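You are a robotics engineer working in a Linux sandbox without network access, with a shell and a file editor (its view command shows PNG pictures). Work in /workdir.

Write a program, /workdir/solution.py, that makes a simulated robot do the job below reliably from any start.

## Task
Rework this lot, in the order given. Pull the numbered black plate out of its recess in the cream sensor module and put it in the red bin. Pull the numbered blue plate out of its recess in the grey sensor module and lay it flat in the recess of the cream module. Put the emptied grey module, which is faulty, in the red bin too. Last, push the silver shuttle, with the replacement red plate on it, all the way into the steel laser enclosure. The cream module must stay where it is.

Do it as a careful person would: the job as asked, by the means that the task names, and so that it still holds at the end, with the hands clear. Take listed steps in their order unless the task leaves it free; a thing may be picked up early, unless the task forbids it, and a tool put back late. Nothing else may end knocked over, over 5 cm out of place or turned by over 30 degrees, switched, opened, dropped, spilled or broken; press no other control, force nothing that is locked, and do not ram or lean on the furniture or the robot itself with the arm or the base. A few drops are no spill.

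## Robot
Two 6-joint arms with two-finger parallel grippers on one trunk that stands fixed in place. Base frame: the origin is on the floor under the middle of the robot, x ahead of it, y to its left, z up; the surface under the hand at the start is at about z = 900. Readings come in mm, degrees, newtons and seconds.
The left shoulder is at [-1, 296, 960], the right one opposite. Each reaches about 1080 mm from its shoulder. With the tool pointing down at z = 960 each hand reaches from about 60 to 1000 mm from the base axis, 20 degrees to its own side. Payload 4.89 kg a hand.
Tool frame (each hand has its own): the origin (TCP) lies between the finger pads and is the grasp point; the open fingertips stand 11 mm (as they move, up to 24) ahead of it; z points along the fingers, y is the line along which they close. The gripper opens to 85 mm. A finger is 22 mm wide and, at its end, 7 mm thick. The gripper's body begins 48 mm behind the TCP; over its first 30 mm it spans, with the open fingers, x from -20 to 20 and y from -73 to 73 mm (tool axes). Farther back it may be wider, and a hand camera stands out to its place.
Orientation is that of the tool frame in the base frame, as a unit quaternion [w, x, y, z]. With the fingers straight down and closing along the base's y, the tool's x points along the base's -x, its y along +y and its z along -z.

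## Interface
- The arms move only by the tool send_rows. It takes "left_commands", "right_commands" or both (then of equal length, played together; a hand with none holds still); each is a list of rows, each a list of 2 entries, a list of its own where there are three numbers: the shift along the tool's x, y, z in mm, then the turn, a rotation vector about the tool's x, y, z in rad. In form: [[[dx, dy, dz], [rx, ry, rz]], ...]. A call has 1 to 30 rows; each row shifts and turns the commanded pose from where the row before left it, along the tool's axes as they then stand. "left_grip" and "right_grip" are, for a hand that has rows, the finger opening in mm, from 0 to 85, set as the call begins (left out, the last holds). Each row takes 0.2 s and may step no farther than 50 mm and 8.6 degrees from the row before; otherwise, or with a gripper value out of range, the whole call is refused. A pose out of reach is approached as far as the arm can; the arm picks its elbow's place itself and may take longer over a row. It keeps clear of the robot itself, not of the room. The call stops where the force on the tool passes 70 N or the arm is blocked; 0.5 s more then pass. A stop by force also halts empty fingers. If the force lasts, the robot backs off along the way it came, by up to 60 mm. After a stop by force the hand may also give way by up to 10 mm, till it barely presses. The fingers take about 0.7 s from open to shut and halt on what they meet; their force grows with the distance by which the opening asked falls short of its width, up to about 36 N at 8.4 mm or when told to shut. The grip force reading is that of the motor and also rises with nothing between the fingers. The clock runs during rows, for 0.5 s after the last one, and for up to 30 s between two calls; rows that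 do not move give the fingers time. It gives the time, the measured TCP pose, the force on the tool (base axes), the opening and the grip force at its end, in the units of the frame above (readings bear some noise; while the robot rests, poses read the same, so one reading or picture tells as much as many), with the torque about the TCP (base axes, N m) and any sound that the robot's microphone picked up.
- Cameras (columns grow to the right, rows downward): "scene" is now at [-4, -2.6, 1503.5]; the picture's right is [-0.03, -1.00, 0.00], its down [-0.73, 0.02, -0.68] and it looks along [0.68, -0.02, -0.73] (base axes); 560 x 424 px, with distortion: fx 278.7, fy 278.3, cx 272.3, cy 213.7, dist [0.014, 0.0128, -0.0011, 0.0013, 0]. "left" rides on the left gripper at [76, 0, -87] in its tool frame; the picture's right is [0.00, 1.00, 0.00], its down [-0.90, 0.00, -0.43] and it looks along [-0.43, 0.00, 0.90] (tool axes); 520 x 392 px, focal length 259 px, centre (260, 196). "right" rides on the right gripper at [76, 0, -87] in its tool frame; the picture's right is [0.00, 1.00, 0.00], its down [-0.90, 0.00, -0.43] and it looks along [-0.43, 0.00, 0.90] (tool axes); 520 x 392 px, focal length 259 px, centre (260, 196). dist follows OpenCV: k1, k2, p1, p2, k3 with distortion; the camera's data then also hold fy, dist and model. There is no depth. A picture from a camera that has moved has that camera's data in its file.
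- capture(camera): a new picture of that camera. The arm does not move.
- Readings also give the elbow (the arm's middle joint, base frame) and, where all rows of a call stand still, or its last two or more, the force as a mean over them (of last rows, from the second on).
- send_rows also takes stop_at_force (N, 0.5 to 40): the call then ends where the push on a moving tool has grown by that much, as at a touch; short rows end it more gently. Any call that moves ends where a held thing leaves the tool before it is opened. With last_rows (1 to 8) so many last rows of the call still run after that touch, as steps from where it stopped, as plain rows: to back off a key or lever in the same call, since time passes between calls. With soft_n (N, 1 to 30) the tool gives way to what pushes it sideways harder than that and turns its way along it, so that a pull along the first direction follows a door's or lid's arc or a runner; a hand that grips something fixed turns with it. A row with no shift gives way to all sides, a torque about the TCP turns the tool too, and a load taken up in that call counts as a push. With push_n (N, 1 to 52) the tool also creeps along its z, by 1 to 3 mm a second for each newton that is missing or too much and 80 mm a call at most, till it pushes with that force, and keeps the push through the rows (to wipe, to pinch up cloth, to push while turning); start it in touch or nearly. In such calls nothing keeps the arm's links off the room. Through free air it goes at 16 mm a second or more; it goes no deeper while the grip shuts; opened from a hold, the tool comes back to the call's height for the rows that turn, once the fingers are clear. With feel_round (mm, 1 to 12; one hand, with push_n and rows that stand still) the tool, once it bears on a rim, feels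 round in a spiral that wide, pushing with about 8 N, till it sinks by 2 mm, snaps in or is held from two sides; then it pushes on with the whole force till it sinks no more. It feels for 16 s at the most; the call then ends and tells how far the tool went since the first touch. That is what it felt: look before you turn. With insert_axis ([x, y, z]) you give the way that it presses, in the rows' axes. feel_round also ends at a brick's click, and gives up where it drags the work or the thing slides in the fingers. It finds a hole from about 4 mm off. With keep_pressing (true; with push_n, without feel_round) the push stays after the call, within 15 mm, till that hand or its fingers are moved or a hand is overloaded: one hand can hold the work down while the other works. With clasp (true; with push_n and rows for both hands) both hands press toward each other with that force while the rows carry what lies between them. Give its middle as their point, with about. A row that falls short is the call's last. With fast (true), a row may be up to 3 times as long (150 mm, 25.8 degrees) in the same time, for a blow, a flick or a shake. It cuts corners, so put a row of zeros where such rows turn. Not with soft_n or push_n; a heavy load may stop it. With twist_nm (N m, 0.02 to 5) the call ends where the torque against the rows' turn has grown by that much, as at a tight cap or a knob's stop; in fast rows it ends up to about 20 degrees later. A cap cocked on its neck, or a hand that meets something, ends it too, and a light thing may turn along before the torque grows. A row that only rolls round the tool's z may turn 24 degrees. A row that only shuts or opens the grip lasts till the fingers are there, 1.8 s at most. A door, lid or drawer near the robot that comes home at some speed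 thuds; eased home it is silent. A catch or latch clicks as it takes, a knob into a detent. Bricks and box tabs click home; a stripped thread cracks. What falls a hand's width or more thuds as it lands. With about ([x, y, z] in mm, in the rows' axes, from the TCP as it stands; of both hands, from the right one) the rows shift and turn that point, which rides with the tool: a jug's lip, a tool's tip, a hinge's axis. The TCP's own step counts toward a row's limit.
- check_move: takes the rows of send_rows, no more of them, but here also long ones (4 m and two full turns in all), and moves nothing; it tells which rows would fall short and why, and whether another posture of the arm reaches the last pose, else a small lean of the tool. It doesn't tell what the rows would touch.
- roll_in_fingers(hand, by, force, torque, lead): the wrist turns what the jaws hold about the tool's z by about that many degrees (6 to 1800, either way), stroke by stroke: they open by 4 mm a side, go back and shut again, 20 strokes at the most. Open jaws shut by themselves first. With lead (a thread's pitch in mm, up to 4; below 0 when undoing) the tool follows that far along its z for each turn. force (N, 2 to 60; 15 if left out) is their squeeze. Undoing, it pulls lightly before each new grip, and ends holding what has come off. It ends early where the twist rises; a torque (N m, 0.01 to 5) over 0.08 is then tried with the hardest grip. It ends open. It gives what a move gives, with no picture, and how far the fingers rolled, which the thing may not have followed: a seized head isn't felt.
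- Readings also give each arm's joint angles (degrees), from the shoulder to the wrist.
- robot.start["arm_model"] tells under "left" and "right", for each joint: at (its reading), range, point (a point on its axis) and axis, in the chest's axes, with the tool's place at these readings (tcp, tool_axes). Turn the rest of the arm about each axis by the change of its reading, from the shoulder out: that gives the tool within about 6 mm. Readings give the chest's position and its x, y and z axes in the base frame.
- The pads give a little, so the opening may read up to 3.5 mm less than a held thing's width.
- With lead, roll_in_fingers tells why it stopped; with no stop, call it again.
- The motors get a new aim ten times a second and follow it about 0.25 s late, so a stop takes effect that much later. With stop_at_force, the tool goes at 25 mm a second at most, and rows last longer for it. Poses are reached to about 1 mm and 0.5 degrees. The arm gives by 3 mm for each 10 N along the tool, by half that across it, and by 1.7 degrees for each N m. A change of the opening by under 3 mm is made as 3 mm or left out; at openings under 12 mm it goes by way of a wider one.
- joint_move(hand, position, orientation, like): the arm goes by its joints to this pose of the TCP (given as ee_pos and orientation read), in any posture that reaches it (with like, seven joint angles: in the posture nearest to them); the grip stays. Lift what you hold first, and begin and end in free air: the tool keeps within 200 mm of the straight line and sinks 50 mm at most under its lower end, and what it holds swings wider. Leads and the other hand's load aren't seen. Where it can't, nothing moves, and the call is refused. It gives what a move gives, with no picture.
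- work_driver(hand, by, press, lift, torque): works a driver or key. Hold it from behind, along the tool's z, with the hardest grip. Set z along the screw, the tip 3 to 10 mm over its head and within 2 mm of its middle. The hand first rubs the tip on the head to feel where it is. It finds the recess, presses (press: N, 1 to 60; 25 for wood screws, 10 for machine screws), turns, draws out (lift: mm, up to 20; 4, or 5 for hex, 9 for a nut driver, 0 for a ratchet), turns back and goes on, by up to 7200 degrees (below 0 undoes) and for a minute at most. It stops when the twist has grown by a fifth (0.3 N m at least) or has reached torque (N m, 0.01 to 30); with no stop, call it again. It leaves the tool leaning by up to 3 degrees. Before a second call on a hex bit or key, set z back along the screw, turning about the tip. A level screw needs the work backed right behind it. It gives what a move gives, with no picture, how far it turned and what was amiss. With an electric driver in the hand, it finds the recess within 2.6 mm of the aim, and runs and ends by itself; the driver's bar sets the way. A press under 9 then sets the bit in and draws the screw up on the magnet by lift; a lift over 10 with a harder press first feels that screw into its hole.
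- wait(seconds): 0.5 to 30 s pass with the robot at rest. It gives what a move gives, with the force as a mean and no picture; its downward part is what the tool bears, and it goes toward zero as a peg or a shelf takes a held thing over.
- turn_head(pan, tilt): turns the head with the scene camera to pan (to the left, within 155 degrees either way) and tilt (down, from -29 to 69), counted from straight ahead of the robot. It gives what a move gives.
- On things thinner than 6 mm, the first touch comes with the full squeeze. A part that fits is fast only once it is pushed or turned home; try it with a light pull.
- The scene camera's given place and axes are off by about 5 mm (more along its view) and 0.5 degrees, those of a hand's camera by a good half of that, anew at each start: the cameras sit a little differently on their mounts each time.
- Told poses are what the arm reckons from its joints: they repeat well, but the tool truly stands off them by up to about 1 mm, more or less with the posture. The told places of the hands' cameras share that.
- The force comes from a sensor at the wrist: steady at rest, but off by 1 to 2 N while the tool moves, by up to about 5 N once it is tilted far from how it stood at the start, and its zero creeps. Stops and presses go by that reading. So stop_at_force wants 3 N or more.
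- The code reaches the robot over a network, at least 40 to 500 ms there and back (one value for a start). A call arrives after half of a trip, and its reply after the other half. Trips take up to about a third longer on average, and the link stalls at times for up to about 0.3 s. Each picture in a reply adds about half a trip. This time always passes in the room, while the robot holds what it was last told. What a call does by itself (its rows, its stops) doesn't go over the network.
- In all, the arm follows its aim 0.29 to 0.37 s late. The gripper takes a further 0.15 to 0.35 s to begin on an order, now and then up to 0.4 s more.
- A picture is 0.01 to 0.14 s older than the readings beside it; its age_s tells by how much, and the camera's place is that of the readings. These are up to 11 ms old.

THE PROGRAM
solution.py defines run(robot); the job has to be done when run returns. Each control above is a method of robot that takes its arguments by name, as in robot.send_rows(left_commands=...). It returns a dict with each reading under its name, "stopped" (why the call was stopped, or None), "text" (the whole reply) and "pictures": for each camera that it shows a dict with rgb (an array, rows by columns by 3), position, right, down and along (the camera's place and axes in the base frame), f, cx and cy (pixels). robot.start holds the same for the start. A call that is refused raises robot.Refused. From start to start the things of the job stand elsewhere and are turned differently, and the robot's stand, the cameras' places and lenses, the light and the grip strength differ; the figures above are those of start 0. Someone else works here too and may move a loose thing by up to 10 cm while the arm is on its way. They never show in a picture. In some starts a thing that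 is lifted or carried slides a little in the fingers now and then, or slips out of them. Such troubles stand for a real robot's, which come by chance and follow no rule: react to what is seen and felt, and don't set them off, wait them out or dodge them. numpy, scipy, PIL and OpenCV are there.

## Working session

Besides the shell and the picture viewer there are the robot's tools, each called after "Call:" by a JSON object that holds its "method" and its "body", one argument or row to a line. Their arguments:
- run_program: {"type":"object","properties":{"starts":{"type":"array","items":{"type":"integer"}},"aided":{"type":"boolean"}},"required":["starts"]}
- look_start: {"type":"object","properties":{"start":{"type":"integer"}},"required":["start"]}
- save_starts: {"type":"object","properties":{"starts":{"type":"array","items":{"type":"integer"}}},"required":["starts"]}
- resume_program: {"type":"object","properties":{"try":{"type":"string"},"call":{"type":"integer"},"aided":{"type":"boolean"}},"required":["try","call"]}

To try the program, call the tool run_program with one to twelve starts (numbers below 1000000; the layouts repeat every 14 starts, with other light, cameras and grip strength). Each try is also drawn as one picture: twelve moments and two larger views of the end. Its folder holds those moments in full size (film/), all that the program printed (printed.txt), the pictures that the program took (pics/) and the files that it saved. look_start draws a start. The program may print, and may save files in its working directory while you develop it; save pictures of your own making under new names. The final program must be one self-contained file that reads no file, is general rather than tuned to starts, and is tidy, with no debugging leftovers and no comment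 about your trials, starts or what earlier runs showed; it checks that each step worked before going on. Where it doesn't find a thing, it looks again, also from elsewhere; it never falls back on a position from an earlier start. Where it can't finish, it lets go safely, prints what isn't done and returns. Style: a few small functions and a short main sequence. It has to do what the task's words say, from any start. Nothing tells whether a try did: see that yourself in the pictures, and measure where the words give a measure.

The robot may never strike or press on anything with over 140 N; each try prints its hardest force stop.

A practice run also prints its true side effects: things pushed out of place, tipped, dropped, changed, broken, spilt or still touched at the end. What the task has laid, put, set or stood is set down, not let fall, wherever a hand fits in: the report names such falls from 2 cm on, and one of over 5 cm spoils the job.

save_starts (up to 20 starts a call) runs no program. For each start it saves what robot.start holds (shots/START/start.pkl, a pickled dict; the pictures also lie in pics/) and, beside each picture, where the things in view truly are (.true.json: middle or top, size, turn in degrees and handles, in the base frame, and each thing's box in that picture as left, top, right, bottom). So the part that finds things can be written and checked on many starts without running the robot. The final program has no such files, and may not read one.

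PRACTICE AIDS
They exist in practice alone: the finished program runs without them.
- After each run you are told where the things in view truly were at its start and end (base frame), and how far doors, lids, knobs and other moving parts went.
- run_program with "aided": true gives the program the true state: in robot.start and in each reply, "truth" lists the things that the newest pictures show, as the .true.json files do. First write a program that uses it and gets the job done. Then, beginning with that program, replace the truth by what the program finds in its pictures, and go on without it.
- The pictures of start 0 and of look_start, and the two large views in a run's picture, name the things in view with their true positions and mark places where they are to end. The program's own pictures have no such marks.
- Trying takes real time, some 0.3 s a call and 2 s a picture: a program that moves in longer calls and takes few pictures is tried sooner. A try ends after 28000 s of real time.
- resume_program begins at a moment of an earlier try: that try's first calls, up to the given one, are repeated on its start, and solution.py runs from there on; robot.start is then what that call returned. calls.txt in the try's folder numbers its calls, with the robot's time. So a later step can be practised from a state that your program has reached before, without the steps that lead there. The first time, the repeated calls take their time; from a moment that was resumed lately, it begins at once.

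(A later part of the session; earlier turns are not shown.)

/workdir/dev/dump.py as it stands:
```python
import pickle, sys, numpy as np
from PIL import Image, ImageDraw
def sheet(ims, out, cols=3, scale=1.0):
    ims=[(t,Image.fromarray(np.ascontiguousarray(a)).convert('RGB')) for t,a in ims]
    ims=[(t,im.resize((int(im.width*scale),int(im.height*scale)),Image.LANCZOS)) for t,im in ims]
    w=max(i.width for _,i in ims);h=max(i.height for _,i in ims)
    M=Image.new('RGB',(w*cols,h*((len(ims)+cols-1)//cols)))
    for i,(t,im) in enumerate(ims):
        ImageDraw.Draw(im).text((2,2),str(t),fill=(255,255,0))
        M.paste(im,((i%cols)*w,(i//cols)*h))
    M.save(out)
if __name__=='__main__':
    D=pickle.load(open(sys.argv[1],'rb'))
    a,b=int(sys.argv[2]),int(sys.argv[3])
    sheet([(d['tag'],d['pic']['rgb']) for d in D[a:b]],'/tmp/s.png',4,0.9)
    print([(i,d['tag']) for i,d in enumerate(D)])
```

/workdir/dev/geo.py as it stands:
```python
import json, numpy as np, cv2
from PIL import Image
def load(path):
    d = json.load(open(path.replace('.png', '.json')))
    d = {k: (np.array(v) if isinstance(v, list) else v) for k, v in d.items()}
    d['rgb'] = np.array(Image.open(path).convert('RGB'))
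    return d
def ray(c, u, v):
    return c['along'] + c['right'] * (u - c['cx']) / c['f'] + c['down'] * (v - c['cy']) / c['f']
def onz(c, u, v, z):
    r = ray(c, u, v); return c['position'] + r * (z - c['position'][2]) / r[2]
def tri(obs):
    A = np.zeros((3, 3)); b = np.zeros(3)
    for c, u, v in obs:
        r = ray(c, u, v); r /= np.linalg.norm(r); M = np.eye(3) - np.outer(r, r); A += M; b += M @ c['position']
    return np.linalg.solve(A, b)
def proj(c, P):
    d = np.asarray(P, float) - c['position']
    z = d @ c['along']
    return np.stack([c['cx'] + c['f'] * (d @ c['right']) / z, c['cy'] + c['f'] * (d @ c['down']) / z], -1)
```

View /tmp/s.png

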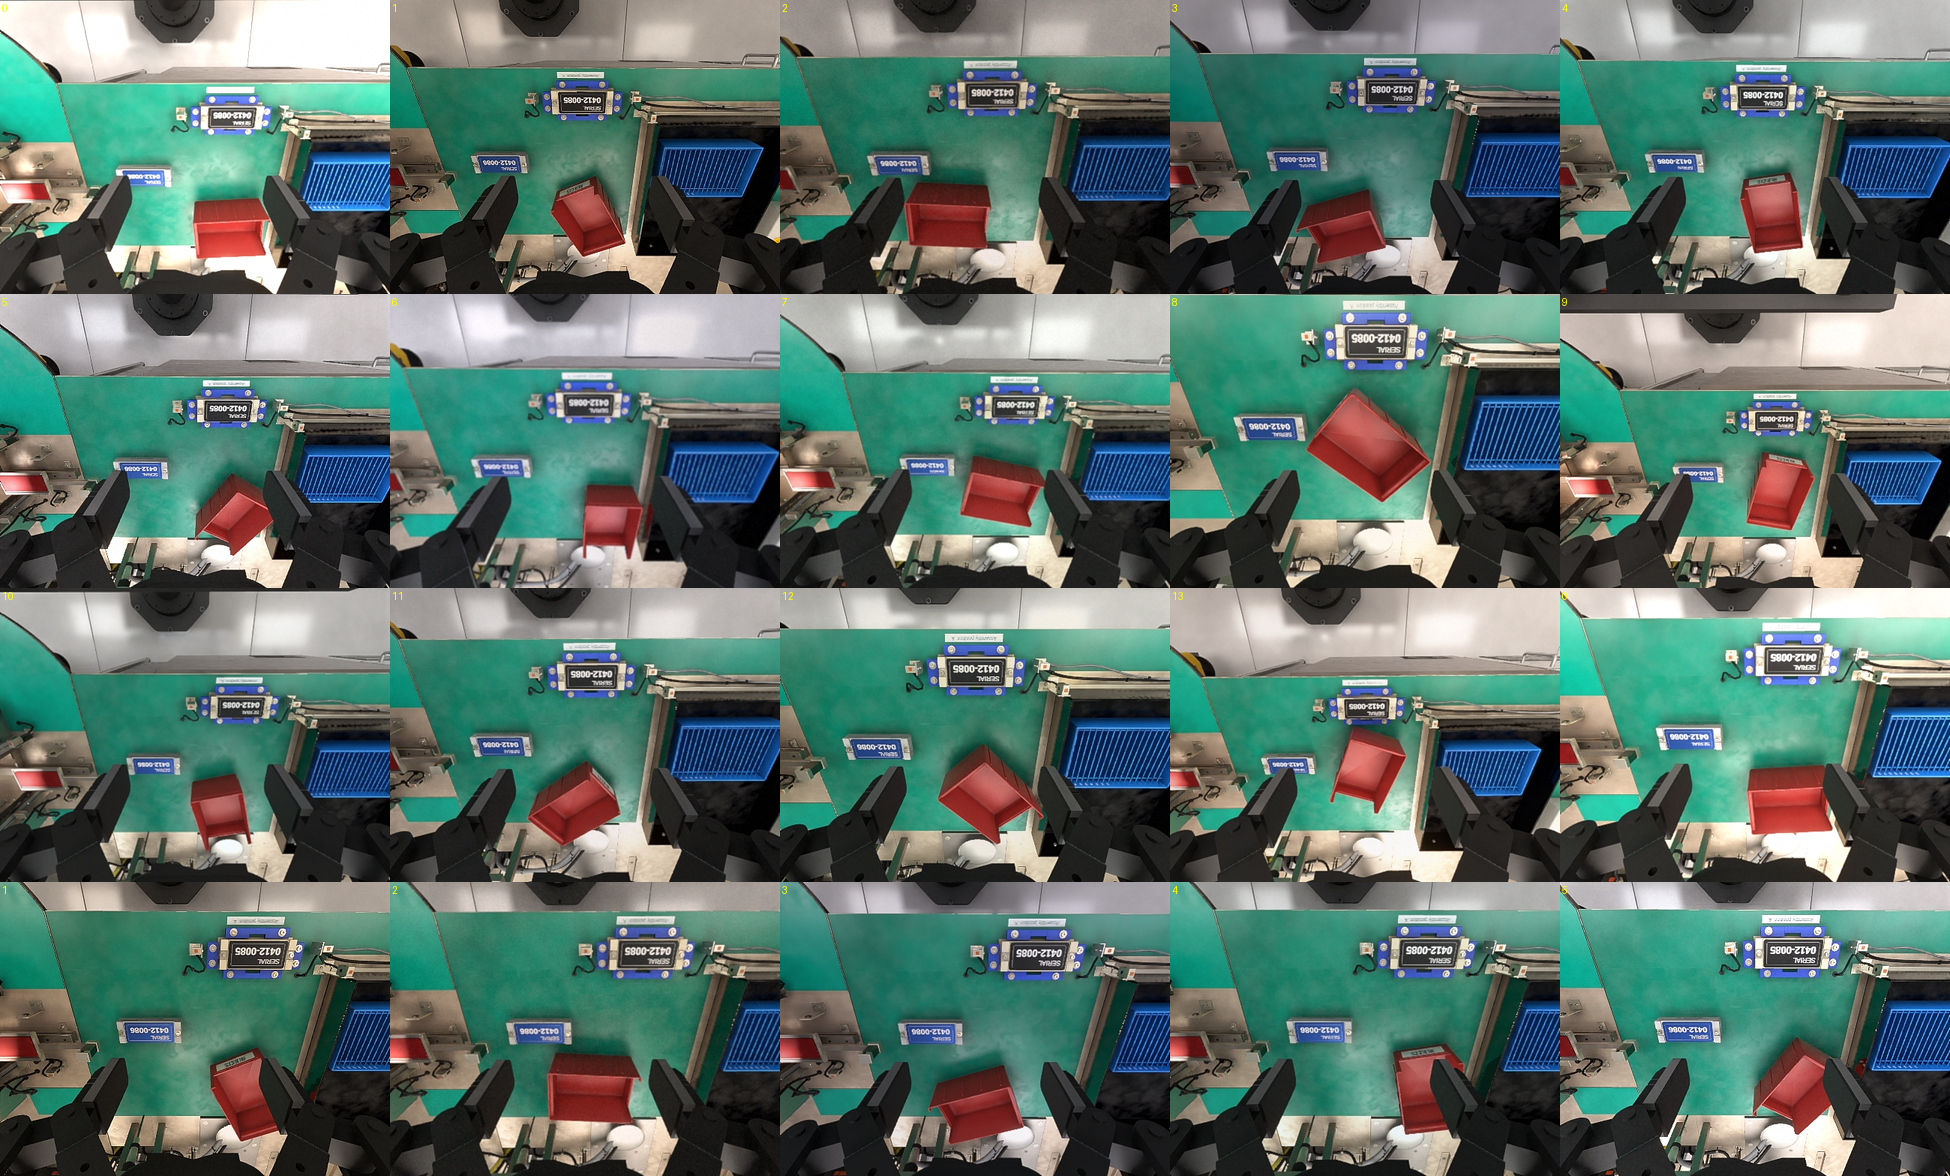

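View /tmp/s2.png

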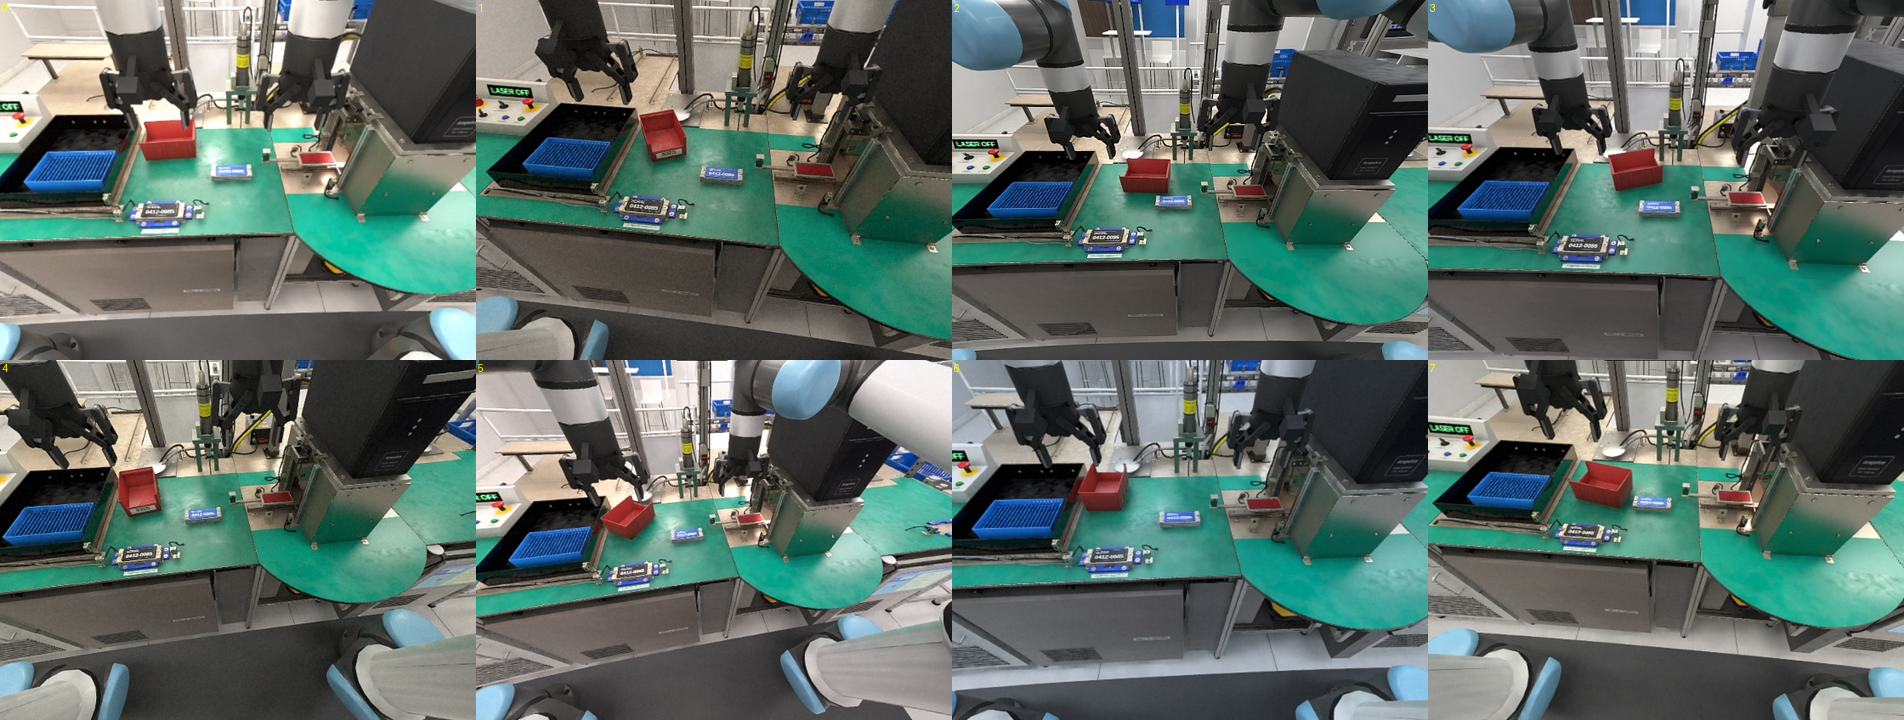

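```bash
cd /workdir && for s in 010_start0 010_start4 010_start1 011_start0 011_start4 011_start10; do echo == $s; cat runs/$s/log.txt 2>/dev/null | cut -c1-170 | head -30; cat runs/$s/printed.txt | cut -c1-200 | head -12; done; tail -32 solution.py
```

```text
== 010_start0
seat 0.2
rock 50.0 [0.4 0.7 4.8]
  STOP stopped in row 2 (left hand): the held thing left the tool; the commanded pose is now the measured one [424.9 200.6 956. ] 39.2 33.5
  in hand black held [-1. -3. 33.] tilt 0 gap 39.2
  in hand lost [-1. -3. 33.] tilt 0 gap 39.2
== 010_start4
seat 0.4
rock 50.0 [0.2 0.  6.8]
  in hand black held [ 0. -0. 15.] tilt 3 gap 50.0
  in hand black up [ 0. -0. 15.] tilt 3 gap 50.0
  in hand bin black [ 1. -0. 19.] tilt 0 gap 50.0
in bin black [736.7 283.3 924.9] [ 0.9 -0.1  0.5] 50.0
  in hand in bin black [ 1.  0. 19.] tilt 0 gap 50.0
  lies [737.0, 284.0, 905.0] 0 bin [737.0, 283.0, 945.0]
seat 0.2
rock 50.0 [1.4 0.1 5.6]
  in hand blue held [-1.  0. 15.] tilt 2 gap 50.0
  STOP stopped in row 4 (left hand): the held thing left the tool; the commanded pose is now the measured one [ 590.7   29.6 1009.9] 39.2 80.0
  in hand blue high [-221.  160.   85.] tilt 0 gap 40.4
  in hand lost [-221.  160.   85.] tilt 0 gap 40.4
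== 010_start1
seat 0.0
rock 49.9 [-0.2  0.5  8.5]
  in hand black held [ 1.  0. 16.] tilt 5 gap 49.9
  in hand black up [ 0.  1. 15.] tilt 4 gap 49.9
  in hand bin black [ 1.  0. 16.] tilt 4 gap 49.9
in bin black [756.9 272.6 925.1] [0.2 0.1 0.1] 49.9
  in hand in bin black [ 0.  0. 15.] tilt 4 gap 49.9
  lies [757.0, 273.0, 905.0] 0 bin [756.0, 272.0, 945.0]
seat 0.1
rock 49.9 [0.7 0.1 7.6]
  in hand blue held [ 1. -0. 15.] tilt 4 gap 49.9
  in hand blue high [ 1.  0. 15.] tilt 4 gap 49.9
  in hand blue hover [ 0.  0. 15.] tilt 4 gap 49.9
laid [424.9 249.4 943. ] 49.9
  moved blue [425.0, 250.0, 939.0] -90.0 -> [425.0, 250.0, 923.0] -90.0 0 t 93.9
  lies [425.0, 250.0, 923.0] 0 [425.0, 251.0, 911.0]
  moved left lid screw of the grey module [590.0, 94.0, 930.0] None -> [591.0, 94.0, 1036.0] None None t 106.4
  moved right lid screw of the grey module [590.0, -34.0, 930.0] None -> [591.0, -34.0, 1036.0] None None t 106.4
  in hand grey up [-0. -1. 18.] tilt 0 gap 54.0
  moved left lid screw of the grey module [591.0, 94.0, 1036.0] None -> [700.0, 244.0, 1042.0] None None t 110.2
  moved right lid screw of the grey module [591.0, -34.0, 1036.0] None -> [815.0, 299.0, 1042.0] None None t 110.2
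  in hand bin grey [ 0. -0. 19.] tilt 1 gap 54.0
in bin grey [755.6 272.2 939.4] [-0.2  0.3  0.8] 54.0
  moved left lid screw of the grey module [700.0, 244.0, 1042.0] None -> [698.0, 245.0, 937.0] None None t 116.2
  moved right lid screw of the grey module [815.0, 299.0, 1042.0] None -> [814.0, 300.0, 937.0] None None t 116.2
  in hand in bin grey [-0. -0. 18.] tilt 1 gap 54.0
  lies [756.0, 272.0, 920.0] 0 bin [756.0, 272.0, 945.0]
push0 [-0.2 15.  19.5] [-0.6  1.4 -0.2]
push [-0.2 -7.6 19.5] [-0.4  1.1  0.2] []
push [ -0.1 -29.7  19.4] [-0.3  0.9  0.7] []
== 011_start0
at [590. -20. 913.] -90.0 t0 | 0,11,t0,g54 | -0,10,t0,g54 | 0,10,t0,g54 | 1,11,t0,g54 | -1,11,t0,g54
at [590. -20. 913.] -90.0 t0 | 0,11,t0,g54 | 0,10,t0,g54 | -0,10,t0,g54 | -0,10,t0,g54 | -0,10,t0,g54
at [590. -21. 913.] -90.0 t0 | 0,11,t0,g54 | 0,10,t0,g54 | 0,11,t0,g54 | 0,11,t0,g54 | -0,11,t0,g54
at [590. -20. 913.] -90.0 t0 | -1,10,t0,g54 | -1,11,t0,g54 | -1,11,t0,g54 | -1,10,t0,g54 | -1,10,t0,g54
== 011_start4
at [590.  30. 913.] -90.0 t0 | -1,10,t0,g54 | -1,10,t0,g54 | -1,11,t0,g54 | -1,11,t0,g54 | -1,10,t0,g54
at [590.  30. 913.] -90.0 t0 | -0,10,t0,g54 | 0,10,t0,g54 | 0,9,t0,g54 | -0,9,t0,g54 | -0,9,t0,g54
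at [590.  31. 913.] -90.0 t0 | 0,10,t0,g54 | 0,10,t0,g54 | -0,10,t0,g54 | 0,10,t0,g54 | 0,10,t0,g54
at [590.  31. 913.] -90.0 t0 | 1,11,t0,g54 | 0,11,t0,g54 | 0,11,t0,g54 | 0,15,t0,g54 | 0,15,t0,g54
== 011_start10
at [590.  30. 913.] -90.0 t0 | STOP(the held thing left the t z950) | -0,37,t0,g40
at [591.  30. 913.] -89.0 t0 | -0,9,t0,g54 | -0,15,t0,g54 | 0,15,t0,g54 | -0,15,t0,g54 | -0,16,t0,g54
at [591.  30. 913.] -89.0 t0 | -0,11,t0,g54 | 1,11,t0,g54 | 1,10,t0,g54 | 0,11,t0,g54 | 1,11,t0,g54
at [591.  30. 913.] -89.0 t0 | -0,10,t0,g54 | -0,11,t0,g54 | 0,11,t0,g54 | -0,11,t0,g54 | 0,11,t0,g54

def ext(gap):
    return np.sqrt(57.15**2 - (gap / 2 - 5.2)**2) - 32.2
Z = np.array([0, 0, 1.])
def run(robot):
    L, R = Hand(robot, 'left'), Hand(robot, 'right')
    log = open('log.txt', 'w')
    def go(p, Rr=None, **kw):
        L.cp, L.cr = L.pos.copy(), L.rot
        r = L.go(p, Rr, **kw)
        if r['stopped'] and 'as was asked' not in r['stopped']: out.append(f"STOP({r['stopped'][30:55]} z{L.pos[2]:.0f})")
    def mod(p):
        T = robot.capture(camera='left')['truth']
        return min([t for t in T if t['name'] == 'sensor module'], key=lambda t: np.hypot(*(np.array(t['centre'][:2]) - p[:2])))
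    def inhand():
        t = mod(L.pos); d = L.rot.inv().apply(t['centre'] - L.pos)
        out.append(f"{d[0]:.0f},{d[2]:.0f},t{t['tilt']},g{L.gap:.0f}")
    out = []
    R.go([230, -320, 1280], down(0)); go([470, 130, 1230], down(0))
    T = robot.capture(camera='left')['truth']
    c = np.array(max(t['centre'] for t in T if t['name'] == 'sensor module'), float)
    for k in range(4):
        go([c[0], c[1], 1020], down(-90), grip=75); t = mod(c); c = np.array(t['centre'], float); out = [f"at {c} {t['yaw']} t{t['tilt']}"]
        if t['tilt'] > 5: break
        yaw = (t['yaw'] + 150) % 180 - 150
        go([c[0], c[1], 980], down(yaw)); go([c[0], c[1], 924], step=10); go(L.pos, grip=40, still=4)
        for d in ([0, 0, 25], [0, 0, 80], [-70, 0, 0], [70, 0, 0], [0, 0, -80]):
            go(L.pos + d, step=20); inhand()
            if L.gap < 48: break
        if L.gap > 48: L.go(L.cp - Z * 30, step=3, stop_at_force=3)
        go(L.pos, grip=70, still=3); go([*L.pos[:2], 1020])
        print(' | '.join(out), file=log, flush=True)
```

```bash
cd /workdir && cat > dev/rect.py <<'E'
import pickle,sys,numpy as np,cv2
sys.path.insert(0,'dev')
from geo import proj
from dump import sheet
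def rect(pic,c,yaw,z,hx,hy,res=6):
    a=np.radians(yaw);u=np.array([np.cos(a),np.sin(a),0]);v=np.array([-np.sin(a),np.cos(a),0])
    X,Y=np.meshgrid(np.arange(-hx*res,hx*res+1)/res,-np.arange(-hy*res,hy*res+1)/res)
    P=np.array([c[0],c[1],z])+X[...,None]*u+Y[...,None]*v
    uv=proj(pic,P).astype(np.float32)
    im=cv2.remap(pic['rgb'],uv[...,0],uv[...,1],cv2.INTER_CUBIC)
    for k in range(-hx//10*10,hx+1,10): cv2.line(im,((k+hx)*res,0),((k+hx)*res,14 if k%50==0 else 6),(255,255,0))
    for k in range(-hy//10*10,hy+1,10): cv2.line(im,(0,(k+hy)*res),(14 if k%50==0 else 6,(k+hy)*res),(255,255,0))
    return im
def get(s,tag):
    return [d for d in pickle.load(open(f'runs/010_start{s}/data.pkl','rb')) if d['tag']==tag][0]
def tr(d,name,near=None):
    ts=[t for t in d['truth'] if t['name']==name]
    near=d['pos'] if near is None else near
    return min(ts,key=lambda t:np.hypot(t['centre'][0]-near[0],t['centre'][1]-near[1]))
if __name__=='__main__':
    ims=[]
    for s,tag,z in [(1,'cream full',924.5),(1,'grey full',926.5),(1,'cream empty',924.5),(2,'grey empty',926.5)]:
        d=get(s,tag);t=tr(d,'sensor module')
        ims.append((tag,rect(d['pic'],t['centre'],t['yaw'],z,80,40,5)))
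    sheet(ims,'/tmp/s.png',2,1)
    ims=[]
    for s,tag,z in [(1,'bin after black',990),(1,'bin after grey',990),(2,'bin after black',990),(3,'bin after grey',990)]:
        d=get(s,tag);t=tr(d,'reject bin');print(t,d['pic']['position'])
        ims.append((tag,rect(d['pic'],t['centre'],t['yaw']+90,z,120,90,3)))
    sheet(ims,'/tmp/s2.png',2,1)
E
python dev/rect.py
```

```text
{'name': 'reject bin', 'centre': [756.0, 272.0, 945.0], 'size': [140.0, 200.0, 90.0], 'yaw': -64.0, 'tilt': 0, 'foot_top_z': [900.0, 990.0], 'handles': [[669.0, 230.0, 945.0]]} [ 721.9  340.9 1167.5]
{'name': 'reject bin', 'centre': [756.0, 272.0, 945.0], 'size': [140.0, 200.0, 90.0], 'yaw': -64.0, 'tilt': 0, 'foot_top_z': [900.0, 990.0], 'handles': [[669.0, 230.0, 945.0]]} [ 686.4  239.6 1167.7]
{'name': 'reject bin', 'centre': [727.0, 149.0, 945.0], 'size': [140.0, 200.0, 90.0], 'yaw': 176.0, 'tilt': 0, 'foot_top_z': [900.0, 990.0], 'handles': [[733.0, 246.0, 945.0]]} [ 652.3  154.6 1167.4]
{'name': 'reject bin', 'centre': [785.0, 136.0, 945.0], 'size': [140.0, 200.0, 90.0], 'yaw': 19.0, 'tilt': 0, 'foot_top_z': [900.0, 990.0], 'handles': [[817.0, 44.0, 945.0]]} [ 760.   208.4 1167.2]
```

View /tmp/s.png

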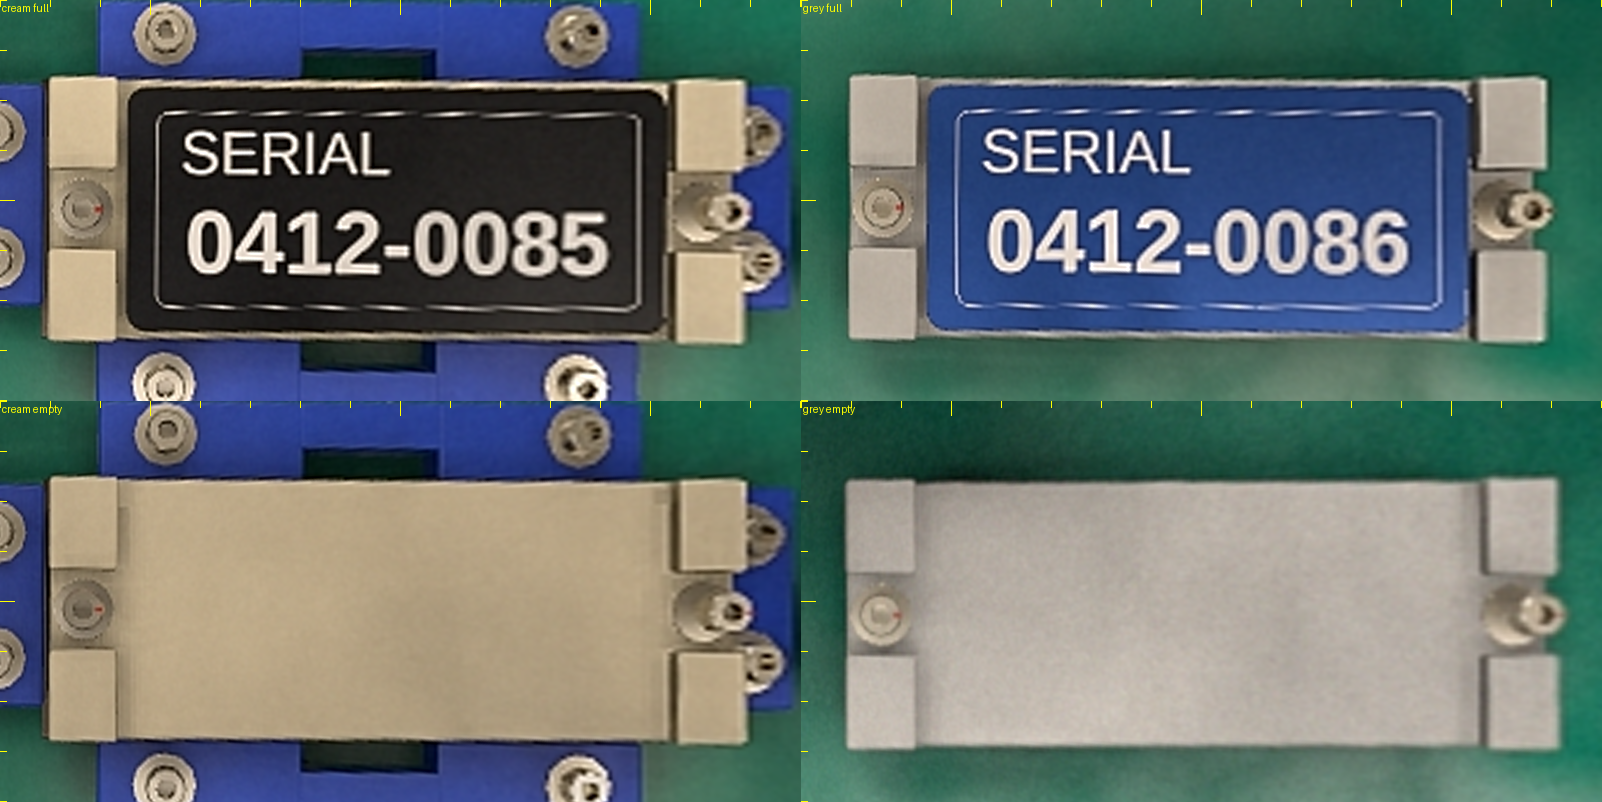

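View /tmp/s2.png

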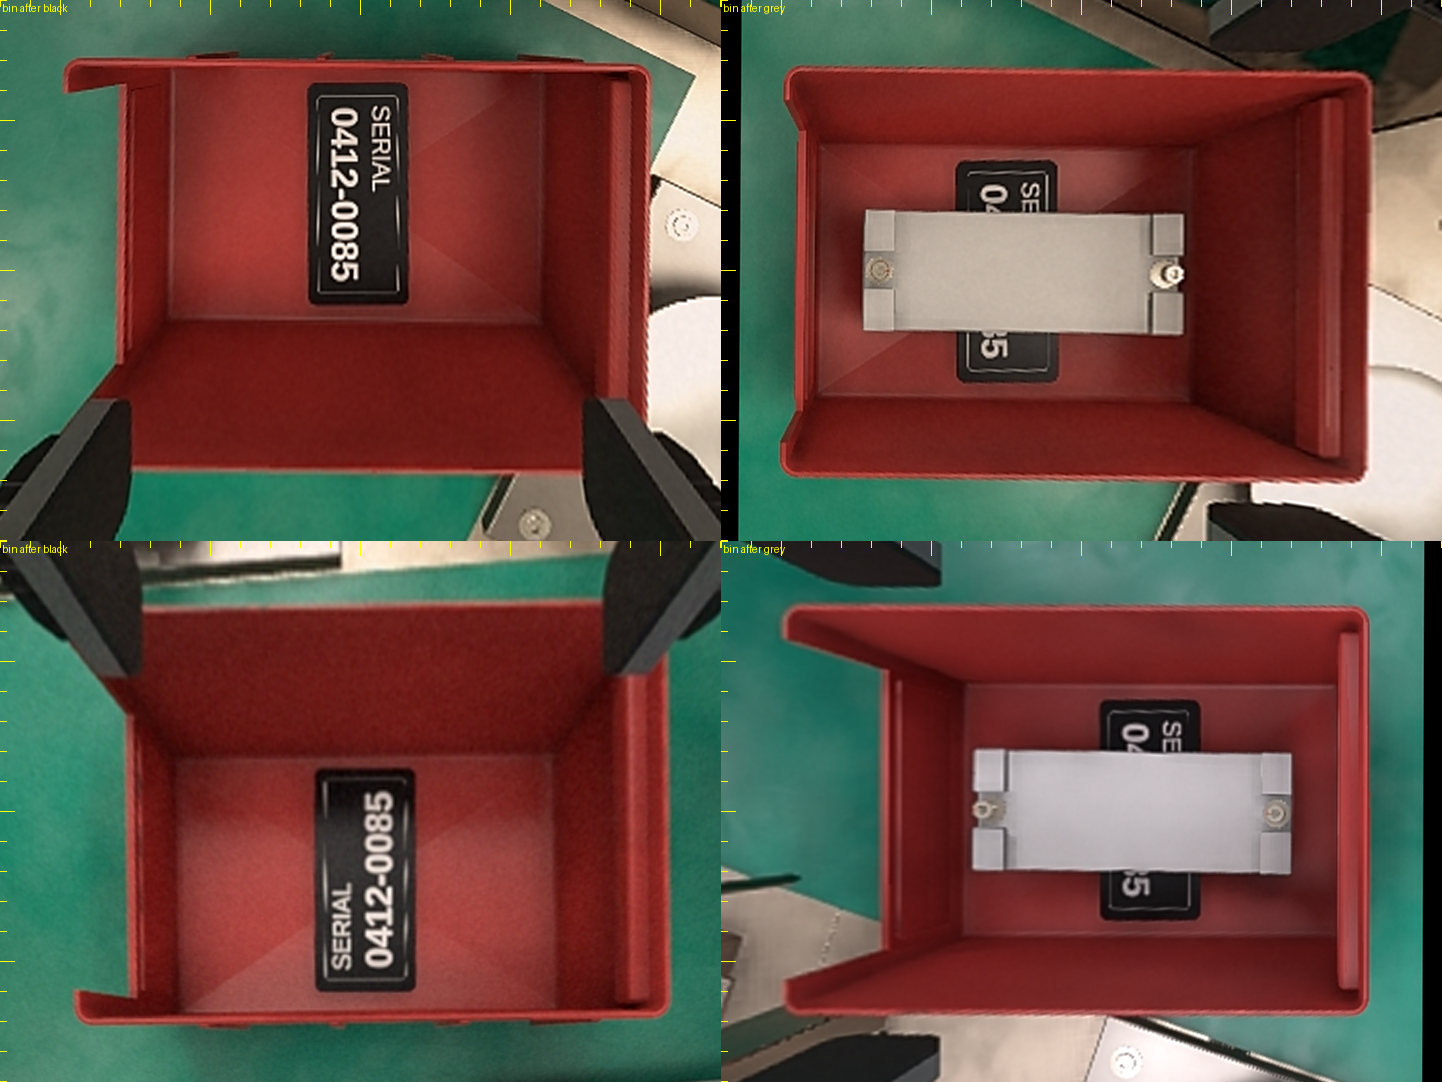

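```bash
cd /workdir && cat > dev/see.py <<'E'
import itertools

import cv2
import numpy as np
from scipy.spatial.transform import Rotation as Rot

# ---------------------------------------------------------------- seeing
# A pose is [x, y, z, yaw, pitch, roll] of the middle of a thing's top, x along its length.
# A model is a list of (picture layer, weight, points on the thing).


def outline(length, width, offsets, z=0.0, keep=lambda x, y: True, spacing=6.0):
    """Points along the sides of a rectangle, moved outward by each of the offsets."""
    points = []
    for d, side in itertools.product(offsets, (-1, 1)):
        for t in np.linspace(4 - length / 2, length / 2 - 4, round(length / spacing)):
            points.append((t, side * (width / 2 + d), z) if keep(t, side * width / 2) else None)
        for t in np.linspace(4 - width / 2, width / 2 - 4, round(width / spacing)):
            points.append((side * (length / 2 + d), t, z) if keep(side * length / 2, t) else None)
    return np.array([p for p in points if p])


def edge(layer, weight, length, width, depths, **options):
    """A rectangle that has the layer inside and not outside."""
    return [(layer, sign * weight, outline(length, width, [-sign * d for d in depths], **options)) for sign in (1, -1)]


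def patch(length, width, z=0.0, x=0.0):
    return np.array([(x + a * length, b * width, z) for a in np.linspace(-.5, .5, 9) for b in np.linspace(-.5, .5, 4)])


def plate_model(colour):
    return {'rough': [(colour, 1, outline(110, 50, [-3], spacing=12)), (colour, -.6, outline(110, 50, [6], spacing=12)),
                      ('light', 1, patch(70, 22)), ('light', -.5, outline(110, 50, [-3], spacing=12))],
            'fine': [('line', 1, outline(98.4, 39.6, [0], spacing=1.5)), ('line', -1, outline(98.4, 39.6, [-2, 2], spacing=3)),
                     (colour, .5, outline(98.4, 39.6, [-2, 2, 4])), ('light', .5, patch(70, 22))]}


def is_pad(x, y):
    return abs(x) > 58 and abs(y) > 9


def is_high_rim(x, y):
    return x > -99


MODELS = {
    'black plate': plate_model('black'),
    'blue plate': plate_model('blue'),
    'red plate': {'rough': edge('red', 1, 110, 50, [6], spacing=12), 'fine': edge('red', 1, 110, 50, [1, 3])},
    'module': {'rough': [('pale', 1, patch(8, 40, x=64)), ('pale', 1, patch(8, 40, x=-64)), ('pale', -2, outline(142, 54, [6], spacing=12))],
               'fine': edge('light', 1, 142, 54, [.6, 1.5, 3], keep=is_pad, spacing=2.5)},
    'bin': {'rough': edge('red', 1, 198, 139, [9], spacing=16),
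            'fine': edge('red', 1, 198, 139, [.7, 2, 5], keep=is_high_rim)
            + edge('red', .25, 194, 125, [.7, 2, 5], z=-37, keep=lambda x, y: x == -97)},
}


def ramp(value, low, high):
    return np.clip((value - low) / (high - low), 0, 1)


def layers_of(rgb):
    """Maps from 0 to 1 of the colours and of local contrast, little affected by the exposure."""
    r, g, b = cv2.split(cv2.GaussianBlur(rgb.astype(np.float32), (0, 0), .7) + 12)
    window = np.ones((25, 25), np.uint8)
    low, high = cv2.erode(r, window), cv2.dilate(r, window)
    light = (r - low) / np.maximum(high - low, 40)
    red = ramp((r - g - 1.5 * np.maximum(g - b, 0)) / r, .15, .4)
    blue = ramp((b - np.maximum(r, .9 * g)) / b, .2, .35)
    green = ramp((g - r) / g, .12, .25)
    neutral = 1 - np.maximum(np.maximum(red, blue), green)
    line = ramp(cv2.morphologyEx(r, cv2.MORPH_TOPHAT, np.ones((5, 5), np.uint8)) / (high - low + 20), 0, .3)
    return {'red': red, 'blue': blue, 'light': light, 'line': line, 'green': green,
            'black': neutral * ramp(r / high, .65, .45), 'pale': neutral * ramp(r / high, .45, .65) * ramp(r, 50, 80)}


class View:
    """One picture, in which models are matched."""

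    def __init__(self, picture):
        lens = np.array([[picture['f'], 0, picture['cx']], [0, picture['f'], picture['cy']], [0, 0, 1]])
        self.matrix = lens @ np.array([picture['right'], picture['down'], picture['along']])
        self.origin = np.array(picture['position'], float)
        self.layers = layers_of(picture['rgb'])
        self.random = np.random.default_rng(0)

    def rate(self, model, poses):
        turns = (self.matrix @ Rot.from_euler('ZYX', poses[:, 3:], degrees=True).as_matrix()).astype(np.float32)
        shifts = ((poses[:, :3] - self.origin) @ self.matrix.T).astype(np.float32)
        total = 0
        for layer, weight, points in model:
            u, v, w = np.moveaxis(turns @ points.T.astype(np.float32) + shifts[:, :, None], 1, 0)
            w = np.maximum(w, 1)
            total = total + weight * cv2.remap(self.layers[layer], u / w, v / w, cv2.INTER_LINEAR).mean(1)
        return total

    def refine(self, model, pose, spread, rounds=14):
        """Cross-entropy search round a pose; gives the best pose and its score."""
        cloud = pose + self.random.normal(size=(400, 6)) * spread
        for _ in range(rounds):
            best = cloud[np.argsort(self.rate(model, cloud))[-50:]]
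            pose = best.mean(0)
            cloud = pose + self.random.normal(size=(400, 50)) @ (best - pose) * .165
        return pose, self.rate(model, pose[None])[0]

    def scan(self, model, centre, reach, yaws, count=3):
        """The best few places of a level thing within reach of a centre."""
        steps = np.arange(-reach, reach + 1, 7.0)
        poses = np.array([(*centre[:3], 0, 0, 0)]) + [(x, y, 0, 0, 0, 0) for x in steps for y in steps]
        seen = (poses[:, :3] - self.origin) @ self.matrix.T
        height, width = self.layers['red'].shape
        poses = poses[np.all((seen[:, :2] > 0) & (seen[:, :2] < seen[:, 2:] * [width, height]), 1)]
        if not len(poses):
            return []
        scores = np.array([self.rate(model, poses + [0, 0, 0, yaw, 0, 0]) for yaw in yaws])
        poses[:, 3], scores, found = np.array(yaws)[scores.argmax(0)], scores.max(0), []
        for _ in range(count):
            best = poses[scores.argmax()]
            found.append(self.refine(model, best, [4, 4, 0, 6, 0, 0], 4))
            scores[np.linalg.norm(poses[:, :2] - best[:2], axis=1) < 40] = -9
        return sorted(found, key=lambda item: -item[1])
E
cat > dev/t_coarse.py <<'E'
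import pickle,sys,time,json,glob,numpy as np
sys.path.insert(0,'dev')
from see import *
def truths(T):
    pl=sorted([t for t in T if t['name']=='marked plate'],key=lambda t:t['centre'][0])
    o={}
    if len(pl)==2: o['black plate'],o['blue plate']=pl
    for t in T:
        if t['name']=='reject bin': o['bin']=t
        if t['name']=='blank plate': o['red plate']=t
    return o
Zs={'black plate':925,'blue plate':925,'bin':970,'red plate':957}
def test(tag,pic,T):
    v=View(pic);o=truths(T);s=f'{tag:8s}'
    for n,t in o.items():
        t0=time.time()
        f=v.scan(MODELS[n]['rough'],[600,50,Zs[n]],500,range(0,180,12))
        e=[np.hypot(*(p[:2]-t['centre'][:2])) for p,_ in f]
        s+=f' | {n[:5]} {e[0]:4.0f} {f[0][1]:.2f} ({f[1][1]:.2f})'
    print(s,f'{time.time()-t0:.1f}s')
cam=sys.argv[1]
for s in sys.argv[2:]:
    S=pickle.load(open(f'shots/{s}/start.pkl','rb'))
    T=json.load(open(glob.glob(f'shots/{s}/pics/*scene.true.json')[0]))
    if isinstance(T,dict): T=[v for v in T.values() if isinstance(v,list)][0]
    test(s,S['pictures'][cam],T)
E
ls shots/0 shots/0/pics; python dev/t_coarse.py left $(seq 0 13); python dev/t_coarse.py scene $(seq 0 13)
```

```text
shots/0:
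pics
start.pkl

shots/0/pics:
000_left.json
000_left.png
000_left.true.json
000_right.json
000_right.png
000_right.true.json
000_scene.json
000_scene.png
000_scene.true.json
0        | black  332 1.23 (1.06) | blue     2 1.21 (1.02) | bin   25 0.65 (0.52) | red p    7 0.66 (0.50) 0.5s
1        | black  453 1.36 (1.17) | blue     4 1.37 (1.06) | bin   15 0.73 (0.62) | red p  570 0.52 (0.51) 0.4s
2        | black  460 1.19 (1.14) | blue     5 1.42 (0.96) | bin   28 0.71 (0.66) | red p  503 0.51 (0.50) 0.5s
3        | black    1 1.37 (1.25) | blue     1 1.43 (0.87) | bin   29 0.71 (0.57) | red p  469 0.51 (0.51) 0.7s
4        | black  456 1.28 (1.19) | blue     3 1.42 (1.01) | bin   19 0.81 (0.71) 1.4s
5        | black  333 1.18 (1.09) | blue     3 1.30 (0.88) | bin   35 0.51 (0.47) | red p    6 0.90 (0.51) 0.9s
6        | black  466 1.26 (1.25) | blue     9 1.43 (0.92) | bin   27 0.70 (0.50) | red p  571 0.54 (0.48) 0.8s
7        | black  323 1.15 (1.15) | blue     3 1.41 (1.02) | bin   26 0.59 (0.55) | red p    8 0.87 (0.55) 0.7s
8        | black  485 1.25 (1.18) | blue     1 1.43 (1.10) | bin    5 0.97 (0.46) | red p  433 0.53 (0.52) 1.0s
9        | black  426 1.24 (1.20) | blue     2 1.23 (0.97) | bin   17 0.81 (0.72) | red p    7 0.79 (0.53) 1.2s
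10       | black  340 1.25 (1.22) | blue     2 1.43 (0.99) | bin   33 0.75 (0.60) | red p    7 0.96 (0.56) 1.3s
11       | black  478 1.30 (1.26) | blue     4 1.40 (1.03) | bin   25 0.55 (0.47) | red p  491 0.52 (0.50) 1.2s
12       | black  421 1.18 (1.11) | blue     3 1.41 (1.06) | bin   25 0.42 (0.42) | red p  627 0.48 (0.47) 0.5s
13       | black  404 1.28 (1.24) | blue     4 1.26 (0.92) | bin   17 0.88 (0.37) | red p    6 0.58 (0.51) 0.9s
0        | black  301 1.09 (1.00) | blue     2 0.97 (0.90) | bin   18 0.55 (0.50) | red p    5 0.90 (0.50) 1.3s
1        | black  721 1.11 (1.06) | blue     6 1.21 (0.96) | bin   41 0.78 (0.69) | red p    5 0.99 (0.47) 1.1s
2        | black  254 1.05 (0.99) | blue    15 1.24 (0.98) | bin   40 0.53 (0.52) | red p   14 0.99 (0.48) 1.1s
3        | black  866 1.11 (1.04) | blue     7 1.35 (0.98) | bin   15 0.57 (0.52) | red p    8 0.98 (0.49) 1.2s
4        | black  761 1.05 (1.05) | blue     9 1.10 (0.99) | bin   19 0.77 (0.67) 1.3s
5        | black  861 1.01 (0.94) | blue     4 1.02 (0.96) | bin   54 0.56 (0.47) | red p    5 0.85 (0.48) 1.2s
6        | black  367 1.06 (1.05) | blue     7 1.30 (1.02) | bin   47 0.48 (0.46) | red p    7 0.99 (0.53) 1.2s
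7        | black  270 1.10 (1.08) | blue    20 1.21 (0.88) | bin   42 0.47 (0.44) | red p   16 0.96 (0.47) 1.3s
8        | black    2 1.22 (1.01) | blue     4 1.15 (0.94) | bin   24 0.57 (0.50) | red p    5 0.98 (0.49) 1.2s
9        | black  727 1.15 (1.10) | blue    10 1.28 (0.97) | bin   33 0.58 (0.44) | red p    4 0.98 (0.52) 1.2s
10       | black  291 1.06 (1.05) | blue    12 1.26 (1.01) | bin   26 0.74 (0.66) | red p    9 0.97 (0.48) 1.2s
11       | black  286 1.27 (1.11) | blue    15 1.26 (0.96) | bin   56 0.52 (0.51) | red p   19 0.88 (0.46) 1.2s
12       | black  260 1.11 (1.03) | blue     6 1.20 (1.02) | bin   30 0.51 (0.40) | red p    2 0.92 (0.50) 1.1s
13       | black  256 1.01 (0.96) | blue   532 0.89 (0.82) | bin   36 0.52 (0.46) | red p   10 0.89 (0.50) 1.1s
```

```bash
cd /workdir && python - <<'E'
import re
s=open('dev/see.py').read()
a=s.index('def edge(');b=s.index('class View')
s=s[:a]+'''def edge(layer, length, width, depths, **options):
    """A rectangle that has the layer inside and not outside."""
    return [(layer, inside, outline(length, width, [-d if inside else d for d in depths], **options)) for inside in (1, 0)]


def patch(length, width, x=0.0):
    return np.array([(x + a * length, b * width, 0) for a in np.linspace(-.5, .5, 9) for b in np.linspace(-.5, .5, 4)])


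def plate_model(colour):
    text = [('text', 1, patch(30, 22, x)) for x in (-20, 20)]
    return {'rough': edge(colour, 112, 52, [4], spacing=12) + text,
            'fine': [('line', 1, outline(98.4, 39.6, [0], spacing=1.5)), ('light', 0, outline(98.4, 39.6, [-2, 2, 4])),
                     (colour, 1, outline(98.4, 39.6, [-2, 2, 4]))]}


def is_pad(x, y):
    return abs(x) > 58 and abs(y) > 9


MODELS = {
    'black plate': plate_model('black'),
    'blue plate': plate_model('blue'),
    'red plate': {'rough': edge('red', 110, 50, [6], spacing=12) + edge('red', 110, 50, [12], spacing=12),
                  'fine': edge('red', 110, 50, [1, 3])},
    'module': {'rough': [('pale', 1, patch(6, 40, x)) for x in (-64, 64)] + [('pale', 0, outline(142, 54, [d], spacing=12)) for d in (4, 9)],
               'fine': edge('light', 142, 54, [.6, 1.5, 3], keep=is_pad, spacing=2.5)},
    'bin': {'rough': [('red', 1, patch(150, 100))] + edge('red', 198, 139, [9], spacing=16),
            'fine': edge('red', 198, 139, [.7, 2, 5], keep=lambda x, y: x > -99)
            + edge('red', 194, 125, [.7, 2, 5], z=-37, keep=lambda x, y: x == -97)},
}


def ramp(value, low, high):
    return np.clip((value - low) / (high - low), 0, 1)


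def layers_of(rgb):
    """Maps from 0 to 1 of the colours and of local contrast, little affected by the exposure."""
    r, g, b = cv2.split(cv2.GaussianBlur(rgb.astype(np.float32), (0, 0), .7) + 12)
    white = float(np.percentile(r, 97))
    low, high = cv2.erode(r, np.ones((25, 25))), cv2.dilate(r, np.ones((25, 25)))
    red = ramp((r - g - 1.5 * np.maximum(g - b, 0)) / r, .15, .4)
    blue = ramp((b - np.maximum(r, .9 * g)) / b, .2, .35)
    neutral = 1 - np.maximum(np.maximum(red, blue), ramp((g - r) / g, .12, .25))
    pale = neutral * ramp(r / white, .45, .6)
    strokes = cv2.morphologyEx(r, cv2.MORPH_TOPHAT, np.ones((11, 11)))
    line = cv2.morphologyEx(r, cv2.MORPH_TOPHAT, np.ones((5, 5)))
    return {'red': red, 'blue': blue, 'black': neutral - pale, 'pale': pale,
            'light': (r - low) / np.maximum(high - low, 40), 'line': ramp(line / (high - low + 20), 0, .3),
            'text': ramp(cv2.GaussianBlur(strokes, (0, 0), 3) / white, .03, .15)}


'''+s[b:]
s=s.replace('''        total = 0
        for layer, weight, points in model:''','''        total = 1
        for layer, wanted, points in model:''').replace("total = total + weight * cv2.remap(self.layers[layer], u / w, v / w, cv2.INTER_LINEAR).mean(1)","share = cv2.remap(self.layers[layer], u / w, v / w, cv2.INTER_LINEAR).mean(1)\n            total = total * (share if wanted else 1 - share)")
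open('dev/see.py','w').write(s)
E
python dev/t_coarse.py left $(seq 0 13); python dev/t_coarse.py scene $(seq 0 13)
cat > dev/t_layers.py <<'E'
import pickle,sys
sys.path.insert(0,'dev')
from see import *
from dump import sheet
def show(pics,names=('black','pale','blue','red','text','line'),scale=.52):
    ims=[]
    for t,p in pics:
        L=layers_of(p['rgb']);ims.append((t,p['rgb']))
        for n in names: ims.append((n,(L[n]*255).astype(np.uint8)))
    sheet(ims,'/tmp/s.png',len(names)+1,scale)
if __name__=='__main__':
    from rect import get
    show([(s,pickle.load(open(f'shots/{s}/start.pkl','rb'))['pictures']['left']) for s in (0,3,6)]+[(t,get(s,t)['pic']) for s,t in [(0,'cream full'),(3,'cream full'),(2,'grey full'),(5,'bin grey')]])
E
python dev/t_layers.py
```

```text
0        | black   13 0.50 (0.40) | blue     2 0.62 (0.40) | bin   25 0.67 (0.57) | red p    8 0.39 (0.29) 1.1s
1        | black    7 0.59 (0.47) | blue     4 0.75 (0.50) | bin   15 0.73 (0.64) | red p  570 0.28 (0.27) 1.0s
2        | black    6 0.52 (0.42) | blue     5 0.78 (0.47) | bin   29 0.71 (0.68) | red p  504 0.30 (0.27) 0.6s
3        | black    1 0.68 (0.44) | blue     1 0.78 (0.40) | bin   29 0.71 (0.56) | red p  432 0.28 (0.28) 0.6s
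4        | black    4 0.64 (0.42) | blue     4 0.78 (0.49) | bin   19 0.80 (0.72) 0.8s
5        | black    5 0.63 (0.48) | blue     5 0.71 (0.50) | bin   35 0.56 (0.53) | red p    6 0.80 (0.31) 1.1s
6        | black    5 0.57 (0.41) | blue     9 0.80 (0.45) | bin   27 0.71 (0.51) | red p  571 0.31 (0.28) 1.0s
7        | black    8 0.47 (0.40) | blue     3 0.79 (0.49) | bin   26 0.63 (0.59) | red p    8 0.75 (0.27) 1.0s
8        | black    2 0.43 (0.35) | blue     1 0.72 (0.47) | bin    5 0.96 (0.47) | red p  433 0.29 (0.28) 0.8s
9        | black    4 0.71 (0.42) | blue     3 0.62 (0.50) | bin   17 0.81 (0.73) | red p    7 0.60 (0.32) 0.9s
10       | black   12 0.53 (0.44) | blue     3 0.81 (0.49) | bin   34 0.76 (0.55) | red p    7 0.92 (0.36) 1.2s
11       | black    3 0.64 (0.44) | blue     4 0.80 (0.48) | bin   26 0.55 (0.53) | red p  492 0.28 (0.27) 0.9s
12       | black    1 0.65 (0.43) | blue     2 0.77 (0.46) | bin   20 0.57 (0.51) | red p  590 0.28 (0.26) 0.8s
13       | black   36 0.52 (0.51) | blue     3 0.69 (0.34) | bin   17 0.86 (0.52) | red p    8 0.35 (0.30) 1.0s
0        | black  204 0.42 (0.40) | blue     3 0.41 (0.33) | bin   18 0.57 (0.55) | red p    5 0.85 (0.26) 1.4s
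1        | black  685 0.49 (0.48) | blue     6 0.67 (0.41) | bin   41 0.78 (0.70) | red p    5 0.99 (0.34) 1.3s
2        | black    5 0.55 (0.49) | blue    14 0.71 (0.42) | bin   41 0.58 (0.57) | red p   14 0.99 (0.25) 1.5s
3        | black   23 0.59 (0.54) | blue     8 0.76 (0.47) | bin   15 0.61 (0.58) | red p    8 0.98 (0.33) 1.3s
4        | black    7 0.68 (0.46) | blue    10 0.56 (0.36) | bin   19 0.77 (0.68) 1.4s
5        | black   10 0.53 (0.45) | blue     5 0.45 (0.36) | bin   54 0.59 (0.51) | red p    5 0.82 (0.26) 1.4s
6        | black  663 0.46 (0.42) | blue     7 0.74 (0.45) | bin   45 0.51 (0.51) | red p    7 0.99 (0.32) 1.5s
7        | black   18 0.72 (0.50) | blue    19 0.67 (0.38) | bin   39 0.52 (0.51) | red p   16 0.96 (0.27) 1.4s
8        | black    2 0.74 (0.53) | blue     3 0.61 (0.39) | bin   25 0.57 (0.52) | red p    5 0.98 (0.33) 1.3s
9        | black   13 0.69 (0.50) | blue    10 0.71 (0.43) | bin   33 0.58 (0.49) | red p    4 0.98 (0.34) 1.4s
10       | black   21 0.61 (0.47) | blue    12 0.67 (0.42) | bin   26 0.75 (0.68) | red p    9 0.97 (0.32) 1.4s
11       | black    7 0.75 (0.43) | blue    14 0.71 (0.42) | bin   57 0.53 (0.52) | red p   19 0.88 (0.25) 1.6s
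12       | black    6 0.44 (0.43) | blue     5 0.64 (0.39) | bin   30 0.53 (0.48) | red p    2 0.91 (0.34) 1.1s
13       | black  175 0.44 (0.40) | blue   320 0.32 (0.25) | bin   37 0.55 (0.50) | red p   10 0.89 (0.30) 1.4s
```

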